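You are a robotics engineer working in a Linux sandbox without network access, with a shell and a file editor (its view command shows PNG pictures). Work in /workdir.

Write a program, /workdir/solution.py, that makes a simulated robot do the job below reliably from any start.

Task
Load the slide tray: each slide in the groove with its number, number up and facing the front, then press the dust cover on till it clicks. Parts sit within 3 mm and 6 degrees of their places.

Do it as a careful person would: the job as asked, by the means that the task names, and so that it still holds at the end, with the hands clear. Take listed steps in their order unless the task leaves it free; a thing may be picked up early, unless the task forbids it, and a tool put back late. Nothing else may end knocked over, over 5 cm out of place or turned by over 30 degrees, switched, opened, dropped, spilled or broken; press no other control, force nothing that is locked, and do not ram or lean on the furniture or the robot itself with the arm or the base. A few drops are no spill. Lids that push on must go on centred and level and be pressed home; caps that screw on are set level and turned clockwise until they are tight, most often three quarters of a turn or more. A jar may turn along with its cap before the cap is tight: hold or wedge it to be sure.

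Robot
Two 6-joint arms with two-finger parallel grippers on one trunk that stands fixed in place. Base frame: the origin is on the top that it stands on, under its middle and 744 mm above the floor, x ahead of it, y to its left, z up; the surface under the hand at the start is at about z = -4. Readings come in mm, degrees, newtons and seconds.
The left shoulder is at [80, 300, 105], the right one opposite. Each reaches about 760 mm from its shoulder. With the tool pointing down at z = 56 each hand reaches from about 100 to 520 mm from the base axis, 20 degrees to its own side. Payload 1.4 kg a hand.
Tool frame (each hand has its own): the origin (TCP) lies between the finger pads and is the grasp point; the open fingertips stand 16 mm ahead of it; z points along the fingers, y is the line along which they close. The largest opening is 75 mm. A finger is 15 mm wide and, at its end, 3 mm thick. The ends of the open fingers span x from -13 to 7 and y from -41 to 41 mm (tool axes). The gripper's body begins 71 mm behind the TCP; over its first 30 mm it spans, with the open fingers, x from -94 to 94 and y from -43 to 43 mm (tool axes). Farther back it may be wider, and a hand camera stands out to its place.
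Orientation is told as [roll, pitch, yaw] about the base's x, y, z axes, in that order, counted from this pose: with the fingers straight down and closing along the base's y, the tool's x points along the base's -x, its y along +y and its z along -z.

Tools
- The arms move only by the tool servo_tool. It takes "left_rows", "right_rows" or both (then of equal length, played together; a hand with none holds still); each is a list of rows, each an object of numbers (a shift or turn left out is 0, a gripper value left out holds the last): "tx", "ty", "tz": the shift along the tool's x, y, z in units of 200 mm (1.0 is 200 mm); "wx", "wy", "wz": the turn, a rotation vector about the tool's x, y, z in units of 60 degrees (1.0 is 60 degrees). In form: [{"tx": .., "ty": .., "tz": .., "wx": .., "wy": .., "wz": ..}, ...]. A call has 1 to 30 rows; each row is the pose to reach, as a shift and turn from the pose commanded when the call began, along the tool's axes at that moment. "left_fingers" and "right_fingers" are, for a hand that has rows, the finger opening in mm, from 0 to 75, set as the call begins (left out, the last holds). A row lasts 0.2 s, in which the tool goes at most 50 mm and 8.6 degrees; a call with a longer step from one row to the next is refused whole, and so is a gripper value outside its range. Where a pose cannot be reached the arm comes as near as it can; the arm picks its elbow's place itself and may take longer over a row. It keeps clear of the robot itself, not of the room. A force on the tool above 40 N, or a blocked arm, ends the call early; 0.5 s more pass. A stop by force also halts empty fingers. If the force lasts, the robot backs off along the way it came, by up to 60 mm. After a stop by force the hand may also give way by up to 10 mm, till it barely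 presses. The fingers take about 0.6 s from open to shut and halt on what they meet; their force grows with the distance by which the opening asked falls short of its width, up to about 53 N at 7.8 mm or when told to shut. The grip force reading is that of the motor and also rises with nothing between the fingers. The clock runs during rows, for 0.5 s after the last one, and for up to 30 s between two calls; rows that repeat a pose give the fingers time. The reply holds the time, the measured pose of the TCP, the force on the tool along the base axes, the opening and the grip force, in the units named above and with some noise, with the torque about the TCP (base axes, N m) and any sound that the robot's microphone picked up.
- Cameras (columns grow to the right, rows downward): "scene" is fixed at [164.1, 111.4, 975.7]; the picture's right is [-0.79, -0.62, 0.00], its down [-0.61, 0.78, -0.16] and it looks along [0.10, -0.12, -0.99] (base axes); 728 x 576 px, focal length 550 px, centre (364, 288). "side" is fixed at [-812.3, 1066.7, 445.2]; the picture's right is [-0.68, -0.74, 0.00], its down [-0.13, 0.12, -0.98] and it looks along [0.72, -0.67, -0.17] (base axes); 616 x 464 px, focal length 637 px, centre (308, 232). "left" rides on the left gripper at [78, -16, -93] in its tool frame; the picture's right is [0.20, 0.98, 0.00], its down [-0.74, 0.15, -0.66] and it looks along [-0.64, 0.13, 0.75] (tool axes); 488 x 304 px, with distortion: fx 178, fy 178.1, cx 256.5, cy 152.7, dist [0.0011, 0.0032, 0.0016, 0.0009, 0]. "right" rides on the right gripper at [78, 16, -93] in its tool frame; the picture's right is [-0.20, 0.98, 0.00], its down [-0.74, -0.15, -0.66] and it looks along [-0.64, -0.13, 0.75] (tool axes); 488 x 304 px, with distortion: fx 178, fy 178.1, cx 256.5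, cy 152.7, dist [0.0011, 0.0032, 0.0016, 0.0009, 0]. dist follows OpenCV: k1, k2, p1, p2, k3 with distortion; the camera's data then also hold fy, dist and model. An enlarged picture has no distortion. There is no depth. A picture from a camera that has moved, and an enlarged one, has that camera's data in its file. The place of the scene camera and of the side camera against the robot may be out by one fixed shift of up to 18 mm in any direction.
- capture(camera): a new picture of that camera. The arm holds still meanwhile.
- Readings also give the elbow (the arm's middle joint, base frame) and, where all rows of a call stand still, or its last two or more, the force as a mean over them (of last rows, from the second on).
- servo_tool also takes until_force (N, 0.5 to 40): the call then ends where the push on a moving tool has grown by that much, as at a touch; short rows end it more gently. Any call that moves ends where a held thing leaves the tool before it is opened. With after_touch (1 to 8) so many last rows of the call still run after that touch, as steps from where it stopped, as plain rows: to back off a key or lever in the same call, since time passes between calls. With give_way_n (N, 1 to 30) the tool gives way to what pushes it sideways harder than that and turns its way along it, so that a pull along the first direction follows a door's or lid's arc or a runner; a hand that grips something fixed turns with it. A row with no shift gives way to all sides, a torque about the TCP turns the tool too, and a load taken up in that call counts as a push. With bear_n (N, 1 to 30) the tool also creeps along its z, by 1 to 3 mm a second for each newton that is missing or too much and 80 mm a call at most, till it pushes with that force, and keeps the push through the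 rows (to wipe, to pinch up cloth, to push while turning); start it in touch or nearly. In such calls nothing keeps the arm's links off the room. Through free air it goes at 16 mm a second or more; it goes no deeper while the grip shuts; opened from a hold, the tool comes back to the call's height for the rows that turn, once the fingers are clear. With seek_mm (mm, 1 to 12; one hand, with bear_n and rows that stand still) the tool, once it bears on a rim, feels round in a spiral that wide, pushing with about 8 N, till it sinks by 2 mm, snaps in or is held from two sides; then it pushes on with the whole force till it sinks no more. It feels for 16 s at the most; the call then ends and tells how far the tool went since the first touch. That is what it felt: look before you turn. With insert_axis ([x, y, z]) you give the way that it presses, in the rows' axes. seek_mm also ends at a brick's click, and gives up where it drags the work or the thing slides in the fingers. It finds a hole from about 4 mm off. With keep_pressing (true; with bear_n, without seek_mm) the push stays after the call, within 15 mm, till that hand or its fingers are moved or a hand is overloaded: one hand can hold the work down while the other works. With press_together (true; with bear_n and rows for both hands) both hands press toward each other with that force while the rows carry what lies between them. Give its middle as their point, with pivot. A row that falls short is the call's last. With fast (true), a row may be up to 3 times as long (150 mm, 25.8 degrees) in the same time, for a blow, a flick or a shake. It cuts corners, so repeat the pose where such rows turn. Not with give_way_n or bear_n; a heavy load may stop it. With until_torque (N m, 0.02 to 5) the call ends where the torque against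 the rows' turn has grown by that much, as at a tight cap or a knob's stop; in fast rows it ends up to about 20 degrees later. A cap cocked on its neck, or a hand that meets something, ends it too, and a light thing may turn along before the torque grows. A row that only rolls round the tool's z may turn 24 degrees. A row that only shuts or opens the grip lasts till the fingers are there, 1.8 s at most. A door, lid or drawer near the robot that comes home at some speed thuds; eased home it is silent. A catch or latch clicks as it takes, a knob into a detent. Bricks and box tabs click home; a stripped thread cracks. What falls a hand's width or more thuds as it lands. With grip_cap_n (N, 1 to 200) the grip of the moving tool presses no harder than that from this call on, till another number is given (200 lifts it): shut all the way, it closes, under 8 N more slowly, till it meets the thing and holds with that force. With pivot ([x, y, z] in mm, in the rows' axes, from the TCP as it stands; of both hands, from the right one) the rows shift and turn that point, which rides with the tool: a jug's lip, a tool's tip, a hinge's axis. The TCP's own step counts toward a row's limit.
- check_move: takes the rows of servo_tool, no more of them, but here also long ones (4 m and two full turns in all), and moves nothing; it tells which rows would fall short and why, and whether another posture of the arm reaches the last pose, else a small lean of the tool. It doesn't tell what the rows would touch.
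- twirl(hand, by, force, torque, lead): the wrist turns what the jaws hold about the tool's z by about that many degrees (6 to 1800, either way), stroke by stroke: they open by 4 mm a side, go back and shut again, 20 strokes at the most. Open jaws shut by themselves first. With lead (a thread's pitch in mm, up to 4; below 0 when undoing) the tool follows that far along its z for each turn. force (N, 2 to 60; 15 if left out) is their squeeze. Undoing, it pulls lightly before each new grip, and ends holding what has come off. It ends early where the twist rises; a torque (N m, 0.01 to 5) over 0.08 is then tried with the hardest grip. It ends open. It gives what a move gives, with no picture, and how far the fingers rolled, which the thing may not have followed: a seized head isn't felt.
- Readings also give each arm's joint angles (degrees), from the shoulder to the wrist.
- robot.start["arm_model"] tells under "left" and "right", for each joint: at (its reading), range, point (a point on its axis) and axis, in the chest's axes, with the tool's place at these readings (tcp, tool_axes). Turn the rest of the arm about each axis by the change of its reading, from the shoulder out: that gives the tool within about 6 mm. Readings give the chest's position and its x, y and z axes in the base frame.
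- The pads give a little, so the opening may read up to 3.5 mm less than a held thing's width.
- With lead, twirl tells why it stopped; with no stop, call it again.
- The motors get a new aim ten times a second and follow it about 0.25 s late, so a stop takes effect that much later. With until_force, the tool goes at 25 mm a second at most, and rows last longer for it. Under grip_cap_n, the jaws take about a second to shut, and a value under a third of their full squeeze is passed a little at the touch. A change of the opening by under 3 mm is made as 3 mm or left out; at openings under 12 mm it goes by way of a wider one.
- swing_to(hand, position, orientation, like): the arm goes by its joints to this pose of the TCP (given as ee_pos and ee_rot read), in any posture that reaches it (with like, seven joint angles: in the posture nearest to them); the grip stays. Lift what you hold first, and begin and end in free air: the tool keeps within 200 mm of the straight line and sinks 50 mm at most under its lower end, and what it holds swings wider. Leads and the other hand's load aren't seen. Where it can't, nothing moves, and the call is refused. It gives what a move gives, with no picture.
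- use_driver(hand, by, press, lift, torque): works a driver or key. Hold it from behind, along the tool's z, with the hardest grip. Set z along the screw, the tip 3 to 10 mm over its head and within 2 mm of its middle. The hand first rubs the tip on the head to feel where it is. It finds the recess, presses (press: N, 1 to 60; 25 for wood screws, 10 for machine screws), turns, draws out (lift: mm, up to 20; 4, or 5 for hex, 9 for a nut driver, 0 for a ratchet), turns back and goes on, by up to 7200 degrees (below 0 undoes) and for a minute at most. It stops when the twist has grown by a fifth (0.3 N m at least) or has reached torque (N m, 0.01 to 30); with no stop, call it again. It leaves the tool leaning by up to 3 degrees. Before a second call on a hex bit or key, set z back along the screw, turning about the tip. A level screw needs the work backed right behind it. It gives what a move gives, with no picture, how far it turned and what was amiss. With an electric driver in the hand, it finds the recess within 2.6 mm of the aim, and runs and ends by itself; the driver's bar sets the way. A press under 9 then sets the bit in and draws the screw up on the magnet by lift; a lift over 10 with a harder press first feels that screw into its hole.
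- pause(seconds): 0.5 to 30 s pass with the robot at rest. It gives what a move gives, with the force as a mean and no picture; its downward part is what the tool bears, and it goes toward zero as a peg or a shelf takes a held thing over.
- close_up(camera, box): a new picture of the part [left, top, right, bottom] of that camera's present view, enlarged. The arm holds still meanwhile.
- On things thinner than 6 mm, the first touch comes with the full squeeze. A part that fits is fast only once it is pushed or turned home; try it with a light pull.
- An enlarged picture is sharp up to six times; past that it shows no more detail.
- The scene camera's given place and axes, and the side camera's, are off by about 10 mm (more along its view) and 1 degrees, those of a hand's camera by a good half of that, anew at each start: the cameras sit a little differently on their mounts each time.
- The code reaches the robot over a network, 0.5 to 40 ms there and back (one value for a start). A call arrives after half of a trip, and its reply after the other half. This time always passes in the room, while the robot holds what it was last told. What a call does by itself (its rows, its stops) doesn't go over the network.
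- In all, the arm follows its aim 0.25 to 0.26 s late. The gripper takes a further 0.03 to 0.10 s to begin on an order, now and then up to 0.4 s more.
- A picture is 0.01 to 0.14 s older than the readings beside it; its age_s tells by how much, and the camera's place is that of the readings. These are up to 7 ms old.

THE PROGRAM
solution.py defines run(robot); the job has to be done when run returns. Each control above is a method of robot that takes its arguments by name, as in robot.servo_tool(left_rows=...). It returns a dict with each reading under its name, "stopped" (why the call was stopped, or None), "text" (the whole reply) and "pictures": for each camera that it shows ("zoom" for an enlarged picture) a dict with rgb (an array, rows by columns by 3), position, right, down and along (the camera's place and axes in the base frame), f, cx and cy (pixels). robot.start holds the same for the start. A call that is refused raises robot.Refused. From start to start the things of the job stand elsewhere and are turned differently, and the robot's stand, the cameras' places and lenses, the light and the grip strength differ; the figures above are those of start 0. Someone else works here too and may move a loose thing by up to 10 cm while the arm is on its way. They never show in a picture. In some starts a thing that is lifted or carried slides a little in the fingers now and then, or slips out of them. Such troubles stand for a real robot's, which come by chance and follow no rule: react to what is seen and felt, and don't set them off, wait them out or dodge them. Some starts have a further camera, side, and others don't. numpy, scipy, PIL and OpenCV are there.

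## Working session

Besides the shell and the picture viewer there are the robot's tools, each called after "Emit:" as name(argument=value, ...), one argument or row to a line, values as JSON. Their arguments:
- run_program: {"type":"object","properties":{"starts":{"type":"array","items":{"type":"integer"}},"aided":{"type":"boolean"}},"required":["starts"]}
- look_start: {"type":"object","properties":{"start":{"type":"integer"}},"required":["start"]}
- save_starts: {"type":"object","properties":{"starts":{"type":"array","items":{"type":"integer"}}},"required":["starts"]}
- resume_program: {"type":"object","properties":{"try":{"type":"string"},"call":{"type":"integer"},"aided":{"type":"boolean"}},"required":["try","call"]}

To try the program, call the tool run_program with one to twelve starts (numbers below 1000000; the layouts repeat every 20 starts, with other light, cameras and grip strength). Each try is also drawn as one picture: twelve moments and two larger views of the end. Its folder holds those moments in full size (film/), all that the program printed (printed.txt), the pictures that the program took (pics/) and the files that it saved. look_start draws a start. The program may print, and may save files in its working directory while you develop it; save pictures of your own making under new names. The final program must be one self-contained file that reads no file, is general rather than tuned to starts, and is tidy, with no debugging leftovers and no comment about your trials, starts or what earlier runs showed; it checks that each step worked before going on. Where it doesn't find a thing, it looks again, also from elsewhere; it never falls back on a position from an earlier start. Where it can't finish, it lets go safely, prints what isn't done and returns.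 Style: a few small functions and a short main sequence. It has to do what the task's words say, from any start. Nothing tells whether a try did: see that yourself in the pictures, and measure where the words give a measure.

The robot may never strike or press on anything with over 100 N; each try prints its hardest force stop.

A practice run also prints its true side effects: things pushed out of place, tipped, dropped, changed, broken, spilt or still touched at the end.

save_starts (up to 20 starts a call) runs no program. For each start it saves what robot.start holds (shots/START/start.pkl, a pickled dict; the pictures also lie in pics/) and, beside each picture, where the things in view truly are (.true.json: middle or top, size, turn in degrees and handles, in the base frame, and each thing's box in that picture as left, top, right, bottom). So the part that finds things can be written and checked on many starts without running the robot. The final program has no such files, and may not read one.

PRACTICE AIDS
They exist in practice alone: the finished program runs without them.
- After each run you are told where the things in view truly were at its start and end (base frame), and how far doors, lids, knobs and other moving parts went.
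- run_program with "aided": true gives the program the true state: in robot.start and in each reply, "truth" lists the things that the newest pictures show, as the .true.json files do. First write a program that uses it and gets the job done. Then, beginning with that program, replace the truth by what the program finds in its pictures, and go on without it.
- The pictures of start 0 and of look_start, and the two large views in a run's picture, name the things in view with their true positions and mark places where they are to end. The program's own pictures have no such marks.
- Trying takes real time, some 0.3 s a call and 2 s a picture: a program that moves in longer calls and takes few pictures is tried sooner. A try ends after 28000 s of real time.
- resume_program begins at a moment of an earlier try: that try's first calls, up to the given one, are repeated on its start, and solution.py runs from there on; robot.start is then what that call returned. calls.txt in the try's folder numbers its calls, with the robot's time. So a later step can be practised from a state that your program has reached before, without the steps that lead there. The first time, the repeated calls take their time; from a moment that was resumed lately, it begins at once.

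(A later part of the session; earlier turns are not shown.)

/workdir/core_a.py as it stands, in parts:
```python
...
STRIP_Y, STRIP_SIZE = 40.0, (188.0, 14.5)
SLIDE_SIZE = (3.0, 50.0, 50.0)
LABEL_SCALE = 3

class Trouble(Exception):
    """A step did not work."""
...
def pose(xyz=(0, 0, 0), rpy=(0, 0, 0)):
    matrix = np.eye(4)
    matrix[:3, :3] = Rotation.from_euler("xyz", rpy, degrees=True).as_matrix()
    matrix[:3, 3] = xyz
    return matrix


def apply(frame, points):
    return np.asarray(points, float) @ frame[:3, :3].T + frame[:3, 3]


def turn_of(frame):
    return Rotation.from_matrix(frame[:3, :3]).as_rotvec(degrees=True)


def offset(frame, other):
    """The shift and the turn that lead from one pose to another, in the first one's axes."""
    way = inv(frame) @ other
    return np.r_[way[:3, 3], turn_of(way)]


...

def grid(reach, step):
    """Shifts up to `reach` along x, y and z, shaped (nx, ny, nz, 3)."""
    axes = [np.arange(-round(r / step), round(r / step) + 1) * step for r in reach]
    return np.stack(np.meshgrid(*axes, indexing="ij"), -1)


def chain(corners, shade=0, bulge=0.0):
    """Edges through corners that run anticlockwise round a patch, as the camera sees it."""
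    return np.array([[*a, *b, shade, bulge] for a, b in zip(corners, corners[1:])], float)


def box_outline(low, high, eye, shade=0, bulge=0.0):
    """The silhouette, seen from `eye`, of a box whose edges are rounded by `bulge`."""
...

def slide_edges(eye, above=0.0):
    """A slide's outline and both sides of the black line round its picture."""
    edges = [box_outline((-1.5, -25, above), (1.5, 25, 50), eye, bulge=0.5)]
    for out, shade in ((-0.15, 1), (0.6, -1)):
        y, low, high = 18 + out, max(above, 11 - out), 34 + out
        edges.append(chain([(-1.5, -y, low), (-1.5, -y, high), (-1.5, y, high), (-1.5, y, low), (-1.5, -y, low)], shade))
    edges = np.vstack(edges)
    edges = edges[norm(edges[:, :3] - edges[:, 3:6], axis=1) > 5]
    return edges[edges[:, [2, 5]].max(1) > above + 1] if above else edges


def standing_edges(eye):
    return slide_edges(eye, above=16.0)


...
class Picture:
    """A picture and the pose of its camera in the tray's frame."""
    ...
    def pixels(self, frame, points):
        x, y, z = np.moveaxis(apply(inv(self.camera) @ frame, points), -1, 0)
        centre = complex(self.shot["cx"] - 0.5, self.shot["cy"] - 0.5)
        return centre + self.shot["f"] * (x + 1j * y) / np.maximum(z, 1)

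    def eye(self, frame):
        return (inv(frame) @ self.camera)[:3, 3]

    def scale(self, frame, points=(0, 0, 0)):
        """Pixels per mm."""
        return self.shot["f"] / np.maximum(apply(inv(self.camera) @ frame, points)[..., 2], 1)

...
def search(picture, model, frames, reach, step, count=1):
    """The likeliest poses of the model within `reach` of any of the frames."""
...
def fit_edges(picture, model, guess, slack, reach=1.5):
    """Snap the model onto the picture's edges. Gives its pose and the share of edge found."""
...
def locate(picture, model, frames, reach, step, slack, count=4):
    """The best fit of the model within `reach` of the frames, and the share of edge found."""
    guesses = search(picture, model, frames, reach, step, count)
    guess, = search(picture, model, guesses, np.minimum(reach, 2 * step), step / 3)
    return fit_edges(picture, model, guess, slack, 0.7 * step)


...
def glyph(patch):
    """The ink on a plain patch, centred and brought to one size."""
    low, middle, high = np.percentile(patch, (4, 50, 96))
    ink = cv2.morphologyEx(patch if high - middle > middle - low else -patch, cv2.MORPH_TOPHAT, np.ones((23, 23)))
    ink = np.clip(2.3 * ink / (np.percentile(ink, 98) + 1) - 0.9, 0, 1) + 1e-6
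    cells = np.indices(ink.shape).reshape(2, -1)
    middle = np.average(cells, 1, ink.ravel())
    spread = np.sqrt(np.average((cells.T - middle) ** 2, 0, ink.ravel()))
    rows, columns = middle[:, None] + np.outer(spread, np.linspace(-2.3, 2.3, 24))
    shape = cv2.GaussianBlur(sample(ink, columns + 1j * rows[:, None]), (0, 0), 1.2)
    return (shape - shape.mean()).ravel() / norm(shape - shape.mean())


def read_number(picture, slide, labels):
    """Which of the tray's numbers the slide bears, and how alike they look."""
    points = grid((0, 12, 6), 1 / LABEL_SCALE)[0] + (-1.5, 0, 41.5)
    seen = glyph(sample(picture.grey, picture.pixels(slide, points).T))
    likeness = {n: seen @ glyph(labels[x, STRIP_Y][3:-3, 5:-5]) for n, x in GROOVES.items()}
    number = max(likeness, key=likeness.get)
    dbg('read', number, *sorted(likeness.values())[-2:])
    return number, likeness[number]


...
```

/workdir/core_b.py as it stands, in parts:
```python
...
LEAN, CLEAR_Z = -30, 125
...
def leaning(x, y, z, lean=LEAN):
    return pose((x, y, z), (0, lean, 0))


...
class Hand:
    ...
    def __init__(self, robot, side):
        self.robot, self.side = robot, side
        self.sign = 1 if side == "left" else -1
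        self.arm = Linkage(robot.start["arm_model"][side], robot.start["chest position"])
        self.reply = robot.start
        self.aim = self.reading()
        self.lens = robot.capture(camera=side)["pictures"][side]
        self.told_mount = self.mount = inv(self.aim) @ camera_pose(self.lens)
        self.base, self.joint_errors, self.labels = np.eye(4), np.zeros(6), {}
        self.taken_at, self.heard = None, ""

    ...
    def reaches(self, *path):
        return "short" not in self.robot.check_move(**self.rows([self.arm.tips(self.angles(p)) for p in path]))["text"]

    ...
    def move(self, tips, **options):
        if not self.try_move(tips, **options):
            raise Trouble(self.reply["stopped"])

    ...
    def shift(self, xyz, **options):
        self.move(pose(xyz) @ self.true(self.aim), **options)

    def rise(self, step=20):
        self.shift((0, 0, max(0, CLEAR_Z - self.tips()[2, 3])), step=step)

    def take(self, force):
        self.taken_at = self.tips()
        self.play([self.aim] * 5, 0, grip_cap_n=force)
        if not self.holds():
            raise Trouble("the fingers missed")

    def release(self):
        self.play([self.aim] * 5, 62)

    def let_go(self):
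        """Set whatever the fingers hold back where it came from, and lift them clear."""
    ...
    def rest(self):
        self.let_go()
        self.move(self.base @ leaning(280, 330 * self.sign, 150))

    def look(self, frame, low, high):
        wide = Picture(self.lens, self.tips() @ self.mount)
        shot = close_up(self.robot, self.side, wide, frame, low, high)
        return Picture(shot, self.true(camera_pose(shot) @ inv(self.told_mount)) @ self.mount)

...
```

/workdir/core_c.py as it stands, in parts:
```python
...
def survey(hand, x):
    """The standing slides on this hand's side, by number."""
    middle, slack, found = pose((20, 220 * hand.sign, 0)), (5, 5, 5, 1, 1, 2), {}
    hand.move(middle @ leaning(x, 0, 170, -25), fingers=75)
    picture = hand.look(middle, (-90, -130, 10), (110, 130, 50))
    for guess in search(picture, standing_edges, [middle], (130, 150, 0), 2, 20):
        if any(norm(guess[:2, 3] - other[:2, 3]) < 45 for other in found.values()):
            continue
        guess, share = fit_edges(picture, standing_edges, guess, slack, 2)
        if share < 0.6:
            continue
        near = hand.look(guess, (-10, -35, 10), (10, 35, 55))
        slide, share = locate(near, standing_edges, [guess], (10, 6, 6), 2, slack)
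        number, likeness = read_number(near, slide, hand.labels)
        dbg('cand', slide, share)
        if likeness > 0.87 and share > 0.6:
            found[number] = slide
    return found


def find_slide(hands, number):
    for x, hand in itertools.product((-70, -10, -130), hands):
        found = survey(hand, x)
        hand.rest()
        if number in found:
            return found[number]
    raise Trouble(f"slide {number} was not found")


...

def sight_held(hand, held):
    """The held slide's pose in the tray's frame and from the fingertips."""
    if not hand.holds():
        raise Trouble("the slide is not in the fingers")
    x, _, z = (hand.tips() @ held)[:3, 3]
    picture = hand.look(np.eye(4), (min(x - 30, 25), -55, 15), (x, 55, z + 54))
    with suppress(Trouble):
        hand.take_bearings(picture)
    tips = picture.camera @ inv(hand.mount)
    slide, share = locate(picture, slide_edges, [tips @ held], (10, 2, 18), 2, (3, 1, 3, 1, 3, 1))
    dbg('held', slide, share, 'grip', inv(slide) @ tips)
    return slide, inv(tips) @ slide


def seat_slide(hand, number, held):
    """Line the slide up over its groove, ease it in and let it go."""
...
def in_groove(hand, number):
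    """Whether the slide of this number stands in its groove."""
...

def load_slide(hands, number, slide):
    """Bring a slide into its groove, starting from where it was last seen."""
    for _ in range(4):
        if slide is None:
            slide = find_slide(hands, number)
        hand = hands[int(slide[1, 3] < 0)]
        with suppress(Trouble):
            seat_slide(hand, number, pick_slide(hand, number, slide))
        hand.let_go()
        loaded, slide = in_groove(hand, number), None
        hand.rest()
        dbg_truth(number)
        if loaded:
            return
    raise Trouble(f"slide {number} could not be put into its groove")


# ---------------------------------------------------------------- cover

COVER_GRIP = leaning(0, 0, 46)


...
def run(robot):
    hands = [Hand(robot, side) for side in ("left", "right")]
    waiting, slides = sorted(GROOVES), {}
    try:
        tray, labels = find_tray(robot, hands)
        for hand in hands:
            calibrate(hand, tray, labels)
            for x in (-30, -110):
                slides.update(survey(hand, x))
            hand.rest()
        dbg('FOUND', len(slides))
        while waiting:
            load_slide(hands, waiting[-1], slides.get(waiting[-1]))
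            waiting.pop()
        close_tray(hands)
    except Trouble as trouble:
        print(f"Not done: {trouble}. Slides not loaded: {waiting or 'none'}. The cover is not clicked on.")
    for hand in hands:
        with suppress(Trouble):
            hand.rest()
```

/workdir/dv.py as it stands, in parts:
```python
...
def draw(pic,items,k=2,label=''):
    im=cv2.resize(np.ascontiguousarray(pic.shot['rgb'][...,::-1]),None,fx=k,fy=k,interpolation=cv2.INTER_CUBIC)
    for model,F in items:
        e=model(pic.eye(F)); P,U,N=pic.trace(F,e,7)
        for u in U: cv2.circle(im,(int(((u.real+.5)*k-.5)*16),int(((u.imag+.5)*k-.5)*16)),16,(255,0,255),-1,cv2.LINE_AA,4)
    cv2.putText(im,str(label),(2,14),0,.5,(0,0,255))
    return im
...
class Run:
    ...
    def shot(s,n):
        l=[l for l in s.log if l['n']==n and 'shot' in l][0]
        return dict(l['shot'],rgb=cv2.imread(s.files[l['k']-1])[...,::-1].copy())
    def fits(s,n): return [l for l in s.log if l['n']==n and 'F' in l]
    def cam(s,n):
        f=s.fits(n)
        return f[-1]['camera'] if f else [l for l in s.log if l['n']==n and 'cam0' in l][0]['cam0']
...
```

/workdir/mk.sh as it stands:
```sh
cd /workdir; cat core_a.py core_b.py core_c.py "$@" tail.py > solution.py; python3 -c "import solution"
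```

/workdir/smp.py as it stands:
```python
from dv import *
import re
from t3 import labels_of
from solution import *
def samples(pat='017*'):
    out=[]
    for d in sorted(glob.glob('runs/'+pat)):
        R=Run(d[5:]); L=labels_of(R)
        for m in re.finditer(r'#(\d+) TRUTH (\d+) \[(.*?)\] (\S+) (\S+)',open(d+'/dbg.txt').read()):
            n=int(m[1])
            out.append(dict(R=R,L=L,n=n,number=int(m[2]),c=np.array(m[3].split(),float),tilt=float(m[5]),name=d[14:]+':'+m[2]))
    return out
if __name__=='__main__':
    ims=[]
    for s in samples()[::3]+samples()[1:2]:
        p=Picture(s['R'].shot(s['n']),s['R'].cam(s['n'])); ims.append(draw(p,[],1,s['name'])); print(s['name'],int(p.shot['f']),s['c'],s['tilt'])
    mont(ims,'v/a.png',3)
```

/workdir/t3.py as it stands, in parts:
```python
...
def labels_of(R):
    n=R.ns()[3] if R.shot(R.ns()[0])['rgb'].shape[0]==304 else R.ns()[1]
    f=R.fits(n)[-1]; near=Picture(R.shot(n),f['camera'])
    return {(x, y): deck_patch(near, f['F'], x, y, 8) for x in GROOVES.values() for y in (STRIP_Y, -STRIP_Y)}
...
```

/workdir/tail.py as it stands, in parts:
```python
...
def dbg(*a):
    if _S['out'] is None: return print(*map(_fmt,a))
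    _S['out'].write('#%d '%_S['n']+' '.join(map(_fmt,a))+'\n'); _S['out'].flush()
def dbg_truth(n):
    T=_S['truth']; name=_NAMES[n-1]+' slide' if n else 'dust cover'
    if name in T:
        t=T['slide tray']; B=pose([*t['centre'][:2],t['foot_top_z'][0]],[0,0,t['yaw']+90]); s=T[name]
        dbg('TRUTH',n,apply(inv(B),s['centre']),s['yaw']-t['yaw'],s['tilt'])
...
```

View /workdir/v/a.png

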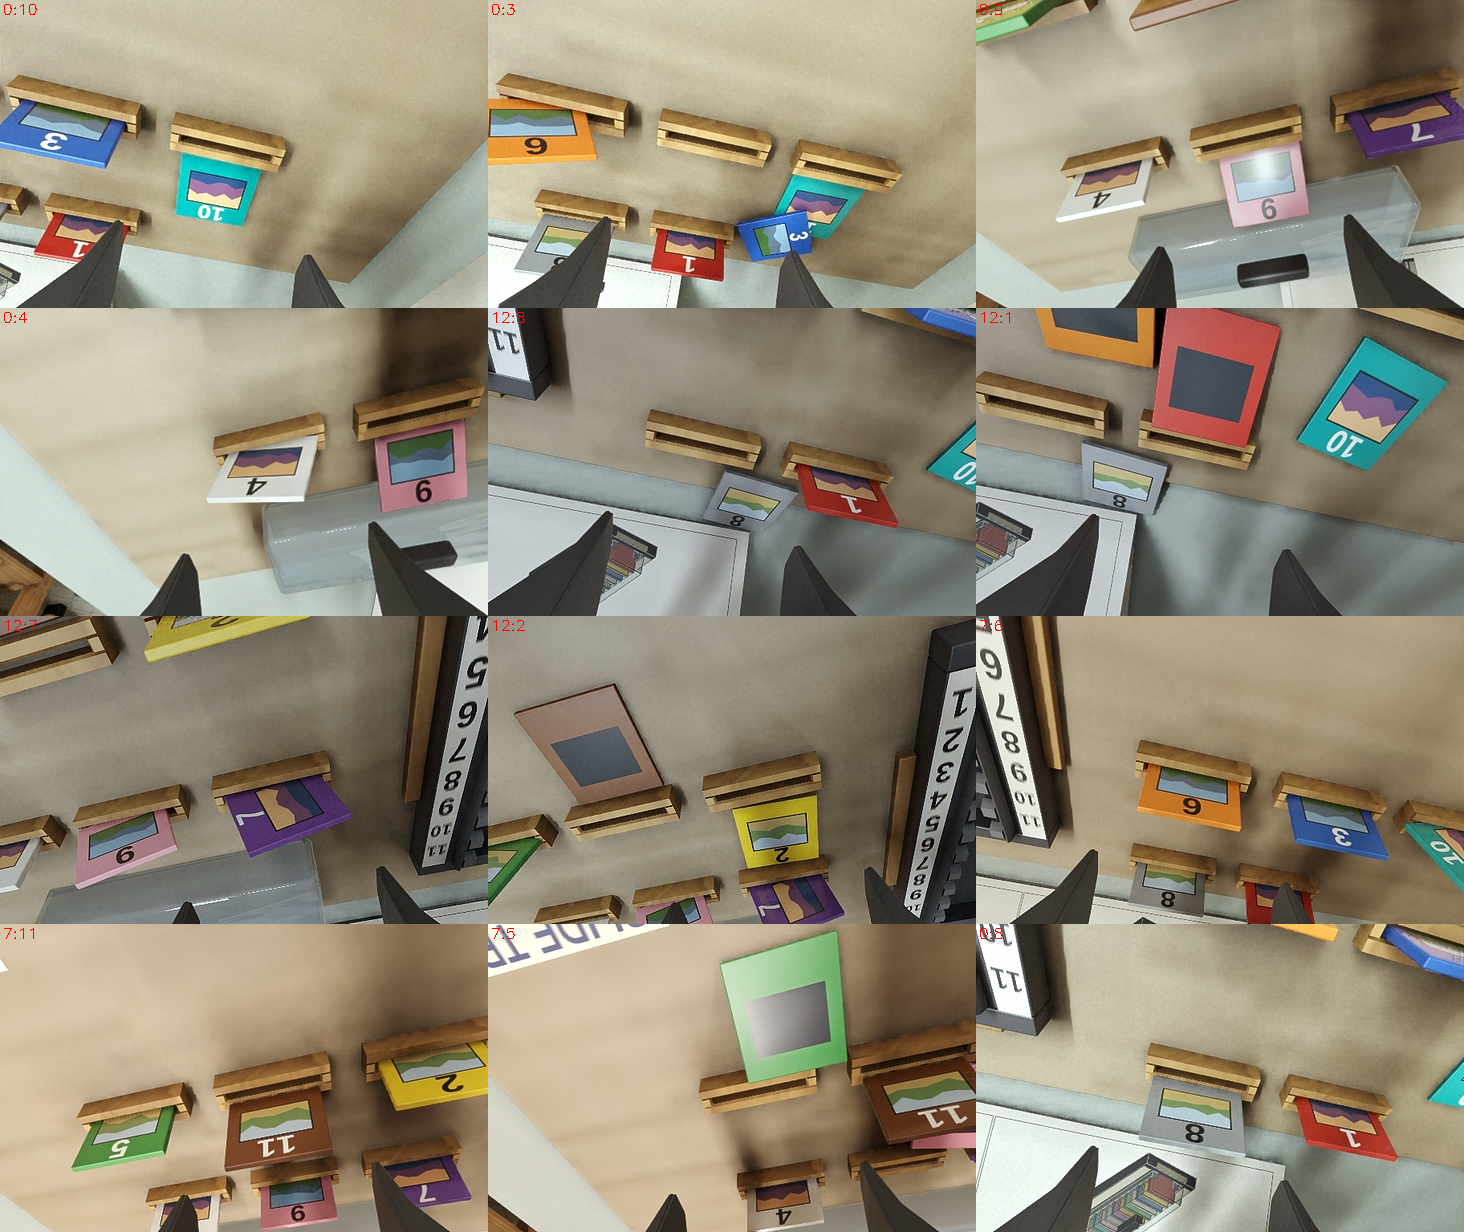

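```bash
cd /workdir && python3 - <<'EOF'
a=open('core_a.py').read()
i=a.index('def slide_edges'); j=a.index('def standing_edges')
a=a[:i]+'''def slide_edges(eye, above=0.0):
    """A slide's outline and its window: ringed by a black line in front, plain at the back."""
    edges, side = [box_outline((-1.5, -25, above), (1.5, 25, 50), eye, bulge=0.5)], np.sign(eye[0])
    for out, shade in ((-0.15, 1), (0.6, -1)) if side < 0 else ((0, 0), (0, -1)):
        x, y, low, high = 1.5 * side, (18 + out) * side, max(above, 11 - out), 34 + out
        edges.append(chain([(x, y, low), (x, y, high), (x, -y, high), (x, -y, low), (x, y, low)], shade))
    edges = np.vstack(edges)
    edges = edges[norm(edges[:, :3] - edges[:, 3:6], axis=1) > 5]
    return edges[edges[:, [2, 5]].max(1) > above + 1] if above else edges


'''+a[j:]
open('core_a.py','w').write(a)
EOF
sh mk.sh; cat > t5.py <<'EOF'
from smp import *
MID=pose((0,0,25))
def fallen(x,y):
    turns=[(r,0,0) for r in range(0,360,18)]+[(r,p,0) for r in range(0,360,12) for p in (90,-90)]+[(r,p,0) for r in (0,90,180,270) for p in (50,-50,72,-72)]
    return [pose((x,y,5+27*np.cos(np.radians(t[1]))**1.5),t)@inv(MID) for t in turns]
ims=[];S_=samples()
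for s in S_:
    p=Picture(s['R'].shot(s['n']),s['R'].cam(s['n'])); t=time.time()
    x,y=p.camera[:2,3]+(100,0)
    G=search(p,slide_edges,fallen(x,y),(80,80,4),4,40)
    out=[]
    for g in G:
        F,q=fit_edges(p,slide_edges,g,(6,6,6,10,10,10),4)
        F,q=fit_edges(p,slide_edges,F,(6,6,6,10,10,10),2)
        out.append((q,F))
    k=[i for i,(q,F) in enumerate(out) if norm((F@MID)[:3,3]-s['c'])<20]
    other=max([q for i,(q,F) in enumerate(out) if i not in k],default=0)
    if k:
        b=max(k,key=lambda i:out[i][0]); q,F=out[b]
        S.dbg=lambda *a:0
        print(s['name'],'rank',k[0],b,'q %.2f'%q,(F@MID)[:3,3]-s['c'],'tilt %.0f/%.0f'%(np.degrees(np.arccos(F[2,2])),s['tilt']),'back' if p.eye(F)[0]>0 else '%d %.2f'%read_number(p,F,s['L']),'other %.2f'%other,'%.1fs'%(time.time()-t))
        ims.append(draw(p,[(slide_edges,F)],1,s['name']))
    else:
        print(s['name'],'MISSED',other); ims.append(draw(p,[],1,s['name']))
pickle.dump(ims,open('v/ims.pkl','wb'))
EOF
python3 t5.py
```

```text
Traceback (most recent call last):
  File "/workdir/t5.py", line 20, in <module>
    S.dbg=lambda *a:0
    ^
NameError: name 'S' is not defined. Did you mean: 's'?
```

```bash
cd /workdir && sed -i '1a import solution as S' t5.py && python3 t5.py
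```

```text
0:10 rank 0 8 q 1.00 [-0.1  3.4  0.3] tilt 91/90 10 0.90 other 0.83 4.4s
0:8 rank 5 5 q 0.94 [-0.5  2.9 -0.1] tilt 1/0 8 0.99 other 0.83 4.6s
0:6 rank 0 0 q 0.96 [-0.4  1.8 -0.2] tilt 23/23 6 0.99 other 0.92 4.5s
0:3 rank 2 2 q 0.95 [-0.9  3.6  1.5] tilt 89/88 3 0.96 other 0.88 4.6s
0:1 rank 0 0 q 1.00 [-1.4  4.6  2.2] tilt 111/106 back other 0.97 4.9s
0:11 rank 1 1 q 0.90 [-3.7 -0.3 -0.9] tilt 1/0 11 0.94 other 0.83 4.8s
0:9 rank 0 0 q 0.79 [-12.7  -2.8   9.1] tilt 54/51 9 0.96 other 0.89 4.9s
0:7 rank 4 4 q 0.90 [-2.5 -2.  -0.7] tilt 68/69 7 0.94 other 0.92 5.6s
0:5 rank 4 10 q 0.90 [-7.2 -0.7 -3.5] tilt 161/19 1 0.42 other 0.88 5.1s
0:4 rank 4 4 q 0.81 [-5.9 -3.1 -1. ] tilt 16/17 4 0.99 other 0.98 5.1s
0:2 rank 0 0 q 0.94 [-2.9 -1.9 -0.7] tilt 20/20 2 1.00 other 0.90 5.0s
12:10 rank 0 5 q 0.99 [ 1.8  3.6 -0.8] tilt 91/90 10 0.95 other 0.83 5.1s
12:8 rank 5 35 q 0.90 [ 4.4  2.6 -2.3] tilt 103/104 8 0.97 other 0.83 4.9s
12:6 rank 0 0 q 1.00 [-0.2  1.5  0.9] tilt 73/72 back other 0.90 4.5s
12:3 rank 0 14 q 0.92 [-1.3  1.9  1.5] tilt 95/90 back other 1.00 4.8s
12:1 rank 0 0 q 0.90 [2.6 2.2 6.9] tilt 72/107 back other 0.83 5.0s
12:11 rank 0 0 q 0.92 [-2.5 -1.5  0.4] tilt 95/90 back other 0.78 4.9s
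12:9 rank 0 0 q 0.95 [-2.1 -1.8 -2.2] tilt 18/18 9 0.99 other 0.67 5.0s
12:7 rank 3 3 q 0.87 [-1.7 -1.5 -0.7] tilt 76/75 7 0.94 other 0.75 5.1s
12:5 rank 2 4 q 0.92 [-3.6 -1.8  0.4] tilt 17/17 5 0.99 other 0.83 5.0s
12:4 rank 1 4 q 0.99 [-2.9 -3.1  0.4] tilt 1/0 4 0.97 other 0.85 5.0s
12:2 rank 0 24 q 0.97 [-1.6 -1.1 -0.7] tilt 89/90 2 0.97 other 0.76 4.8s
7:10 rank 4 4 q 0.91 [-2.7  2.  -1.4] tilt 71/70 10 0.95 other 0.83 4.9s
7:8 rank 17 35 q 0.65 [  2.9 -16.6  -3.1] tilt 82/0 back other 0.88 4.9s
7:6 rank 0 0 q 0.97 [-1.1  1.2  0. ] tilt 3/0 6 0.98 other 0.69 4.9s
7:3 rank 0 0 q 0.92 [-2.1  1.2 -1.1] tilt 15/15 3 0.97 other 0.90 4.9s
7:1 MISSED 0.7708333333333334
7:11 rank 3 3 q 0.91 [-1.5 -2.4  0.3] tilt 1/0 11 0.96 other 0.83 4.6s
7:9 rank 0 5 q 0.97 [-2.5 -3.4  1. ] tilt 108/104 back other 0.67 4.8s
7:7 rank 11 13 q 0.94 [-1.4 -2.4 -0.4] tilt 20/20 7 0.99 other 0.78 4.7s
7:5 rank 9 9 q 0.88 [-2.3 -3.5 -1.5] tilt 107/106 1 0.90 other 0.85 4.7s
7:4 rank 0 12 q 0.96 [-1.7 -4.  -0.3] tilt 50/51 1 0.79 other 0.74 4.8s
7:2 rank 0 0 q 0.91 [-1.8 -0.9 -0. ] tilt 88/90 back other 0.97 4.7s
```

```bash
cd /workdir && python3 - <<'EOF'
a=open('core_a.py').read()
a=a.replace('''def offset(frame, other):''','''def pitch_of(frame):
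    """How far a frame is tipped from upright about its own y."""
    return np.degrees(np.arctan2(-frame[2, 0], frame[2, 2]))


def offset(frame, other):''')
a=a.replace('''    """The ink on a plain patch, centred and brought to one size."""''','''    """The ink on a plain patch, centred and brought to one size; zeros where it is blank."""''')
a=a.replace('''    ink = np.clip(2.3 * ink / (np.percentile(ink, 98) + 1) - 0.9, 0, 1) + 1e-6
''','''    strength = np.percentile(ink, 98)
    dbg_ink(strength)
    ink = np.clip(2.3 * ink / (strength + 1) - 0.9, 0, 1) + 1e-6
''').replace('''    return (shape - shape.mean()).ravel() / norm(shape - shape.mean())''','''    return (strength > 20) * (shape - shape.mean()).ravel() / norm(shape - shape.mean())''')
a=a.replace("[0] + (-1.5, 0, 41.5)","[0] + (1.5 * np.sign(picture.eye(slide)[0]), 0, 41.5)").replace("SLIDE_SIZE = (3.0, 50.0, 50.0)\n","SLIDE_MIDDLE = (0.0, 0.0, 25.0)\n")
open('core_a.py','w').write(a)
open('tail.py','a').write('''
_INK=[]
def dbg_ink(s): _INK.append(s)
''')
EOF
sh mk.sh; cat > t6.py <<'EOF'
from smp import *
import solution as S
S.dbg=lambda *a:0
v={}
for d in sorted(glob.glob('runs/018*')):
    R=Run(d[5:]); L=labels_of(R)
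    for m in re.finditer(r'#(\d+) read (\d+) \S+ (\S+)',open(d+'/dbg.txt').read()):
        n=int(m[1]); f=R.fits(n)[-1]; p=Picture(R.shot(n),f['camera']); S._INK.clear(); r=read_number(p,f['F'],L)
        if r[1]>.87: v.setdefault(r[0],[]).append(S._INK[0]); v.setdefault(0,[]).append(min(S._INK[1:]))
for k in sorted(v): print(k,np.percentile(v[k],(0,5,50)))
EOF
python3 t6.py
```

```text
0 [169.  169.  181.8]
1 [111.2 114.5 140. ]
2 [ 91.5  98.9 116.1]
3 [110.9 112.9 131.1]
4 [138.2 147.6 175.4]
5 [112.4 113.3 130.5]
6 [78.9 83.9 99.2]
7 [102.2 106.5 117.9]
8 [ 92.7  97.2 115.9]
9 [100.6 111.4 127. ]
10 [106.4 109.7 119.9]
11 [121.6 122.9 137.4]
```

```bash
cd /workdir && python3 - <<'EOF'
a=open('core_a.py').read()
a=a.replace("(strength > 20)","(strength > 30)")
a=a.replace('''def grid(reach, step):''','''def tumbled(roll, pitch=0):
    """A turn of a slide about its middle."""
    return pose(SLIDE_MIDDLE, (roll, pitch, 0)) @ inv(pose(SLIDE_MIDDLE))


def grid(reach, step):''')
open('core_a.py','w').write(a)
b=open('core_b.py').read()
b=b.replace('self.taken_at, self.heard = None, ""','self.taken_at, self.stand, self.heard = None, None, ""')
open('core_b.py','w').write(b)
c=open('core_c.py').read()
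i=c.index('def find_slide('); j=c.index('def sight_held')
c=c[:i]+'''def is_slide(picture, slide, number, labels):
    """Whether the slide shows this number, or else its blank back, as only a fallen one does."""
    read, likeness = read_number(picture, slide, labels)
    return likeness == 0 if picture.eye(slide)[0] > 0 else read == number and likeness > 0.87


def fit_fallen(picture, guess):
    slack = (6, 6, 6, 10, 10, 10)
    return fit_edges(picture, slide_edges, fit_edges(picture, slide_edges, guess, slack, 4)[0], slack, 2)


def look_round(hand, number, x, y):
    """The slide's pose if it stands, leans or lies near (x, y), else None."""
    hand.move(leaning(x, y, 90, -12), fingers=75, settle=4)
    picture = hand.look(pose((x, y, 0)), (-80, -80, 0), (80, 80, 30))
    rests = ((0, 7, 18), (50, -6, 90), (-50, -6, 90), (72, -15, 90), (-72, -15, 90), (90, -21, 12), (-90, -21, 12))
    frames = [pose((x, y, z)) @ tumbled(roll, pitch) for pitch, z, step in rests for roll in range(0, 360, step)]
    fits = [fit_fallen(picture, guess) for guess in search(picture, slide_edges, frames, (84, 84, 8), 4, 100)]
    examined = []
    for guess, share in sorted(fits, key=lambda fit: -fit[1]):
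        pixel = picture.pixels(guess, SLIDE_MIDDLE)
        if share < 0.65 or any(abs(pixel - other) < 20 * picture.scale(guess) for other in examined):
            continue
        examined.append(pixel)
        near = hand.look(guess, (-10, -35, -10), (10, 35, 60))
        ways = [fit_fallen(near, guess @ tumbled(roll, pitch)) for roll in (0, 180) for pitch in (0, 180)]
        for slide, share in sorted(ways, key=lambda fit: -fit[1]):
            dbg('way', slide @ pose(SLIDE_MIDDLE), share)
            if share > 0.7 and is_slide(near, slide, number, hand.labels):
                dbg('SPOTTED', number, apply(slide, SLIDE_MIDDLE), slide[:3, 0], slide[:3, 2], share)
                return slide
    return None


def find_slide(hands, number, last):
    """Look for a slide round its last known place, then all over the board."""
    near = last[:2, 3] + [(0, 0), (50, 0), (-30, 0)]
    board = np.array(list(itertools.product((-30, 90), (-280, -150, 0, 150, 280))))
    for x, y in [*near, *sorted(board, key=lambda place: norm(place - near[0]))]:
        hand = hands[int(y < 0)]
        slide = look_round(hand, number, min(x, 110), y)
        hand.rest()
        if slide is not None:
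            return slide
    raise Trouble(f"slide {number} was not found")


def choose_grip(hand, slide):
    """The fingertips' pose on those two edges of the slide that face left and right."""
    spin = max((tumbled(roll) for roll in range(0, 360, 90)), key=lambda turn: (slide @ turn)[1, 1])
    pitch = pitch_of(slide @ spin)
    depth = 3 * np.sin(np.radians(pitch - 30))
    for lean in range(LEAN if abs(pitch) < 30 else -18, 15, 6):
        grip = spin @ leaning(depth, 0, 32, lean - pitch)
        if hand.reaches(*(pose((-9, 0, z)) @ slide @ grip for z in (70, -2))):
            return grip
    raise Trouble("the slide is out of reach")


def sight_slide(hand, slide, doubt):
    """A picture of a slide that is within `doubt` of a pose, and its true pose."""
    picture = hand.look(slide, (-doubt, -30 - doubt, 10 - doubt), (doubt, 30 + doubt, 50 + doubt))
    model = standing_edges if slide[2, 2] > 0.9 else slide_edges
    slide, share = locate(picture, model, [slide], [doubt] * 3, 2, (5, 5, 5, 1, 1, 1))
    dbg('sight', slide, share)
    if share < 0.6:
        raise Trouble("the slide is not where it was")
    return picture, slide


def pick_slide(hand, number, slide):
    """Take the slide by two edges and lift it. Gives its pose from the fingertips."""
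    hand.move(leaning(*apply(slide, SLIDE_MIDDLE)[:2], CLEAR_Z, -20), fingers=68)
    grip = choose_grip(hand, slide)
    hand.move(slide @ grip @ pose((12, 0, 31)), settle=4)
    picture, slide = sight_slide(hand, slide, 12)
    dbg('pick', number, slide, turn_of(grip))
    if not is_slide(picture, slide, number, hand.labels):
        raise Trouble("another slide is there")
    for _ in range(4):
        hand.move(slide @ grip, step=8, settle=3)
        _, slide = sight_slide(hand, slide, 6)
        miss = offset(slide @ grip, hand.tips())
        dbg('miss', miss)
        if (abs(miss[:3]) < (1.8, 2.5, 2)).all():
            break
    held = pose((0, miss[1], 0)) @ inv(hand.tips()) @ slide
    hand.take(25)
    hand.shift((0, 0, 20), step=6)
    hand.rise()
    return held


def turn_slide(hand, held):
    """Lay a slide that is held by the wrong edges down on the bare board, turned toward the right ones."""
    side = (leaning(0, 0, 0, -10) @ held)[:2, 1]
    tips = pose((-108, 95 * hand.sign, 0), (0, -10, np.clip(np.degrees(np.arctan2(*side)), -70, 70)))
    lowest = apply(tips @ held, list(itertools.product([0], (-25, 25), (0, 50))))[:, 2].min()
    hand.move(pose((0, 0, 80)) @ tips)
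    hand.move(pose((0, 0, 2 - lowest)) @ tips, step=8)
    hand.release()


def right_slide(hand, held):
    """Swing a slide upright in a light grip, with its foot against the side of an empty stand."""
    pitch, pivot = pitch_of(held), inv(held)[:3, 3] * (1, 0, 1)
    side = np.sign(pitch)
    foot = hand.stand @ pose((8.5 * side, 0, 8))
    for lean in range(-40, 0, 5) if side > 0 else range(10, -20, -5):
        path = [foot @ leaning(*apply(leaning(0, 0, 0, tilt + lean), pivot), lean) for tilt in np.linspace(pitch, 25, 6)]
        if hand.reaches(*path):
            break
    else:
        raise Trouble("the empty stand is out of reach")
    dbg('RIGHTING', pitch, pivot, lean)
    hand.move(pose((8 * side, 0, 70)) @ path[0] @ leaning(0, 0, 0, -20 - lean))
    hand.move(pose((8 * side, 0, 25)) @ path[0], step=15)
    hand.move(pose((5 * side, 0, 0)) @ path[0], step=8, settle=3, fingers=0, grip_cap_n=6)
    dbg_look(hand)
    for tips in path:
        hand.move(tips, step=4)
    dbg_look(hand)
    hand.shift((3 * side, 0, 20), step=6, fingers=0, grip_cap_n=25)
    hand.move(leaning(*foot[:2, 3], CLEAR_Z, -20))
    picture, tips = hand.look(hand.tips(), (-40, -35, -45), (25, 35, 25)), hand.tips()
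    frames = [tips @ leaning(0, 0, 0, tilt) @ pose(-pivot) for tilt in range(0, 55, 6)]
    slide, share = locate(picture, slide_edges, frames, (10, 2, 14), 2, (3, 1, 3, 1, 5, 1))
    dbg('RIGHTED', inv(slide) @ tips, share)
    if share < 0.6:
        raise Trouble("the slide did not swing upright")
    return inv(tips) @ slide


'''+c[j:]
i=c.index('def load_slide('); j=c.index('# ---------------------------------------------------------------- cover')
c=c[:i]+'''def load_slide(hands, number, slide):
    """Bring a slide into its groove; if it is lost on the way, find it and take it up again."""
    for _ in range(7):
        hand = hands[int(slide[1, 3] < 0)]
        with suppress(Trouble):
            held = pick_slide(hand, number, slide)
            if held[1, 1] < 0.7:
                turn_slide(hand, held)
            else:
                seat_slide(hand, number, held if -15 < pitch_of(held) < 42 else right_slide(hand, held))
        hand.let_go()
        last, loaded = hand.tips(), in_groove(hand, number)
        hand.rest()
        dbg_truth(number)
        if loaded:
            return
        slide = find_slide(hands, number, last)
    raise Trouble(f"slide {number} could not be put into its groove")


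'''+c[j:]
c=c.replace('''            found[number] = slide
    return found
''','''            found[number] = slide
    return found
''').replace('''            for x in (-30, -110):
                slides.update(survey(hand, x))
''','''            found = {**survey(hand, -30), **survey(hand, -110)}
            hand.stand = found[max(found)]
            slides.update(found)
''').replace("load_slide(hands, waiting[-1], slides.get(waiting[-1]))","number = waiting[-1]\n            load_slide(hands, number, slides[number] if number in slides else find_slide(hands, number, np.eye(4)))")
open('core_c.py','w').write(c)
open('tail.py','a').write('''
def dbg_look(hand):
    hand.look(hand.tips(),(-50,-45,-50),(50,45,30)); dbg('LOOK',hand.tips())
''')
EOF
cat > x.py <<'EOF'

# dev: release every slide once during its lift
_pick,_load,_done=pick_slide,load_slide,set()
def pick_slide(hand,number,slide):
    held=_pick(hand,number,slide)
    if number not in _done:
        _done.add(number); rng=np.random.default_rng(int(abs(hand.base[0,3])*100)+number)
        hand.move(slide @ pose((*rng.uniform(-6, 6, 2), rng.uniform(40, 70))) @ inv(held))
        hand.shift((rng.uniform(-6, 6), 0, 30), fingers=54, step=15)
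        raise Trouble('DEV DROP %d'%number)
    return held
def load_slide(hands,number,slide):
    try: _load(hands,number,slide); dbg('RESULT',number,'ok')
    except Trouble:
        dbg('RESULT',number,'FAIL')
        for h in hands: h.rest()
def close_tray(hands): pass
EOF
cat > rs.py <<'EOF'
import re,sys,glob
for f in sorted(glob.glob('runs/'+sys.argv[1]+'/dbg.txt')):
    print('==',f.split('/')[1]); out=[]
    for l in open(f):
        if re.search('TROUBLE|SPOTTED|RIGHT|RESULT|TRUTH|out of reach',l):
            l=re.sub('; the commanded.*one','',l.strip())
            if 'NOTE' in l: l=l.split()[0]+' short'+str(re.findall(r'short by (\S+) mm and (\S+)',l)[-1:])
            if 'DEV DROP' not in l: out.append(l[:130])
            if 'RESULT' in l:
                if len(sys.argv)>2 and l.endswith('ok') and not any('TROUBLE' in o or 'short' in o for o in out): print(l,out[0].split(' ',3)[3],sum('SPOTTED' in o for o in out),*[o for o in out if 'RIGHTED' in o])
                else: print(' | '.join(out))
                out=[]
    print(' | '.join(out))
EOF
sh mk.sh x.py
```

```text
(no output)
```

Emit:
run_program(
  starts=[0,7],
  aided=true,
)

```text
start 0: the program ran to its end; ended at 4000 s after 2162 calls; force stops 0; side effects: none; picture: runs/020_start0/film.png
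truly, at the start (base frame, mm): red slide middle [425.0, 223.0, 29.0], turned -88.0 degrees; yellow slide middle [274.0, -124.0, 29.0], turned -88.0 degrees; blue slide middle [350.0, 220.0, 29.0], turned -88.0 degrees; white slide middle [356.0, -280.0, 29.0], turned -88.0 degrees; green slide middle [281.0, -284.0, 29.0], turned -88.0 degrees; orange slide middle [353.0, 140.0, 29.0], turned -88.0 degrees; purple slide middle [349.0, -121.0, 29.0], turned -88.0 degrees; grey slide middle [428.0, 143.0, 29.0], turned -88.0 degrees; pink slide middle [352.0, -201.0, 29.0], turned -88.0 degrees; teal slide middle [347.0, 300.0, 29.0], turned -88.0 degrees; brown slide middle [277.0, -204.0, 29.0], turned -88.0 degrees; dust cover middle [432.0, -197.0, 32.0], turned 2.0 degrees; slide tray middle [324.0, 8.0, 19.0], turned -88.0 degrees; slide tray board middle [324.0, 8.0, 7.0], turned -88.0 degrees; slide tray leaflet middle [590.0, 18.0, 128.0], turned -89.0 degrees; juice pan middle [273.0, 342.0, -230.0], turned -88.0 degrees
truly, at the end (base frame, mm): red slide middle [479.0, 220.0, 2.0], turned -92.0 degrees; yellow slide middle [304.0, -126.0, 14.0], turned -90.0 degrees; blue slide middle [389.0, 223.0, 7.0], turned -79.0 degrees; white slide middle [296.0, 7.0, 39.0], turned -88.0 degrees; green slide middle [297.0, 8.0, 36.0], turned -88.0 degrees; orange slide middle [386.0, 179.0, 5.0], turned -84.0 degrees; purple slide middle [347.0, -152.0, 26.0], turned -88.0 degrees; grey slide middle [356.0, 10.0, 34.0], turned -88.0 degrees; pink slide middle [379.0, -173.0, 20.0], turned -88.0 degrees; teal slide middle [313.0, 246.0, 5.0], turned -87.0 degrees; brown slide middle [308.0, -165.0, 5.0], turned -88.0 degrees; dust cover middle [436.0, -198.0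, 32.0], turned 5.0 degrees; slide tray middle [324.0, 9.0, 19.0], turned -88.0 degrees; slide tray board middle [324.0, 9.0, 7.0], turned -88.0 degrees; strainer sleeve middle [160.0, 217.0, -197.0], turned -88.0 degrees; juice pan middle [273.0, 342.0, -230.0], turned -88.0 degrees

start 7: the program ran to its end; ended at 4017 s after 2168 calls; force stops 0; side effects: none; picture: runs/020_start7/film.png
truly, at the start (base frame, mm): red slide middle [477.0, 197.0, 24.0], turned -92.0 degrees; yellow slide middle [297.0, -135.0, 24.0], turned -92.0 degrees; blue slide middle [402.0, 200.0, 24.0], turned -92.0 degrees; white slide middle [366.0, -299.0, 24.0], turned -92.0 degrees; green slide middle [291.0, -295.0, 24.0], turned -92.0 degrees; orange slide middle [398.0, 120.0, 24.0], turned -92.0 degrees; purple slide middle [372.0, -139.0, 24.0], turned -92.0 degrees; grey slide middle [473.0, 117.0, 24.0], turned -92.0 degrees; pink slide middle [369.0, -219.0, 24.0], turned -92.0 degrees; teal slide middle [405.0, 280.0, 24.0], turned -92.0 degrees; brown slide middle [294.0, -215.0, 24.0], turned -92.0 degrees; dust cover middle [449.0, -222.0, 27.0], turned -2.0 degrees; slide tray middle [358.0, -8.0, 15.0], turned -92.0 degrees; slide tray board middle [358.0, -8.0, 2.0], turned -92.0 degrees; slide tray leaflet middle [632.0, -13.0, 124.0], turned -93.0 degrees
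truly, at the end (base frame, mm): red slide middle [520.0, 196.0, -1.0], turned -89.0 degrees; yellow slide middle [268.0, -136.0, 10.0], turned -91.0 degrees; blue slide middle [311.0, -6.0, 29.0], turned -92.0 degrees; white slide middle [401.0, -299.0, 8.0], turned -113.0 degrees; green slide middle [259.0, -266.0, 4.0], turned 178.0 degrees; orange slide middle [450.0, 279.0, 4.0], turned -89.0 degrees; purple slide middle [244.0, -132.0, 1.0], turned -109.0 degrees; grey slide middle [391.0, -9.0, 29.0], turned -92.0 degrees; pink slide middle [402.0, -218.0, 1.0], turned -92.0 degrees; teal slide middle [453.0, 279.0, 1.0], turned -89.0 degrees; brown slide middle [259.0, -247.0, 1.0], turned -93.0 degrees; dust cover middle [473.0, -203.0, 27.0], turned 5.0 degrees; slide tray middle [359.0, -7.0, 15.0], turned -92.0 degrees; slide tray board middle [358.0, -8.0, 2.0], turned -92.0 degrees
```

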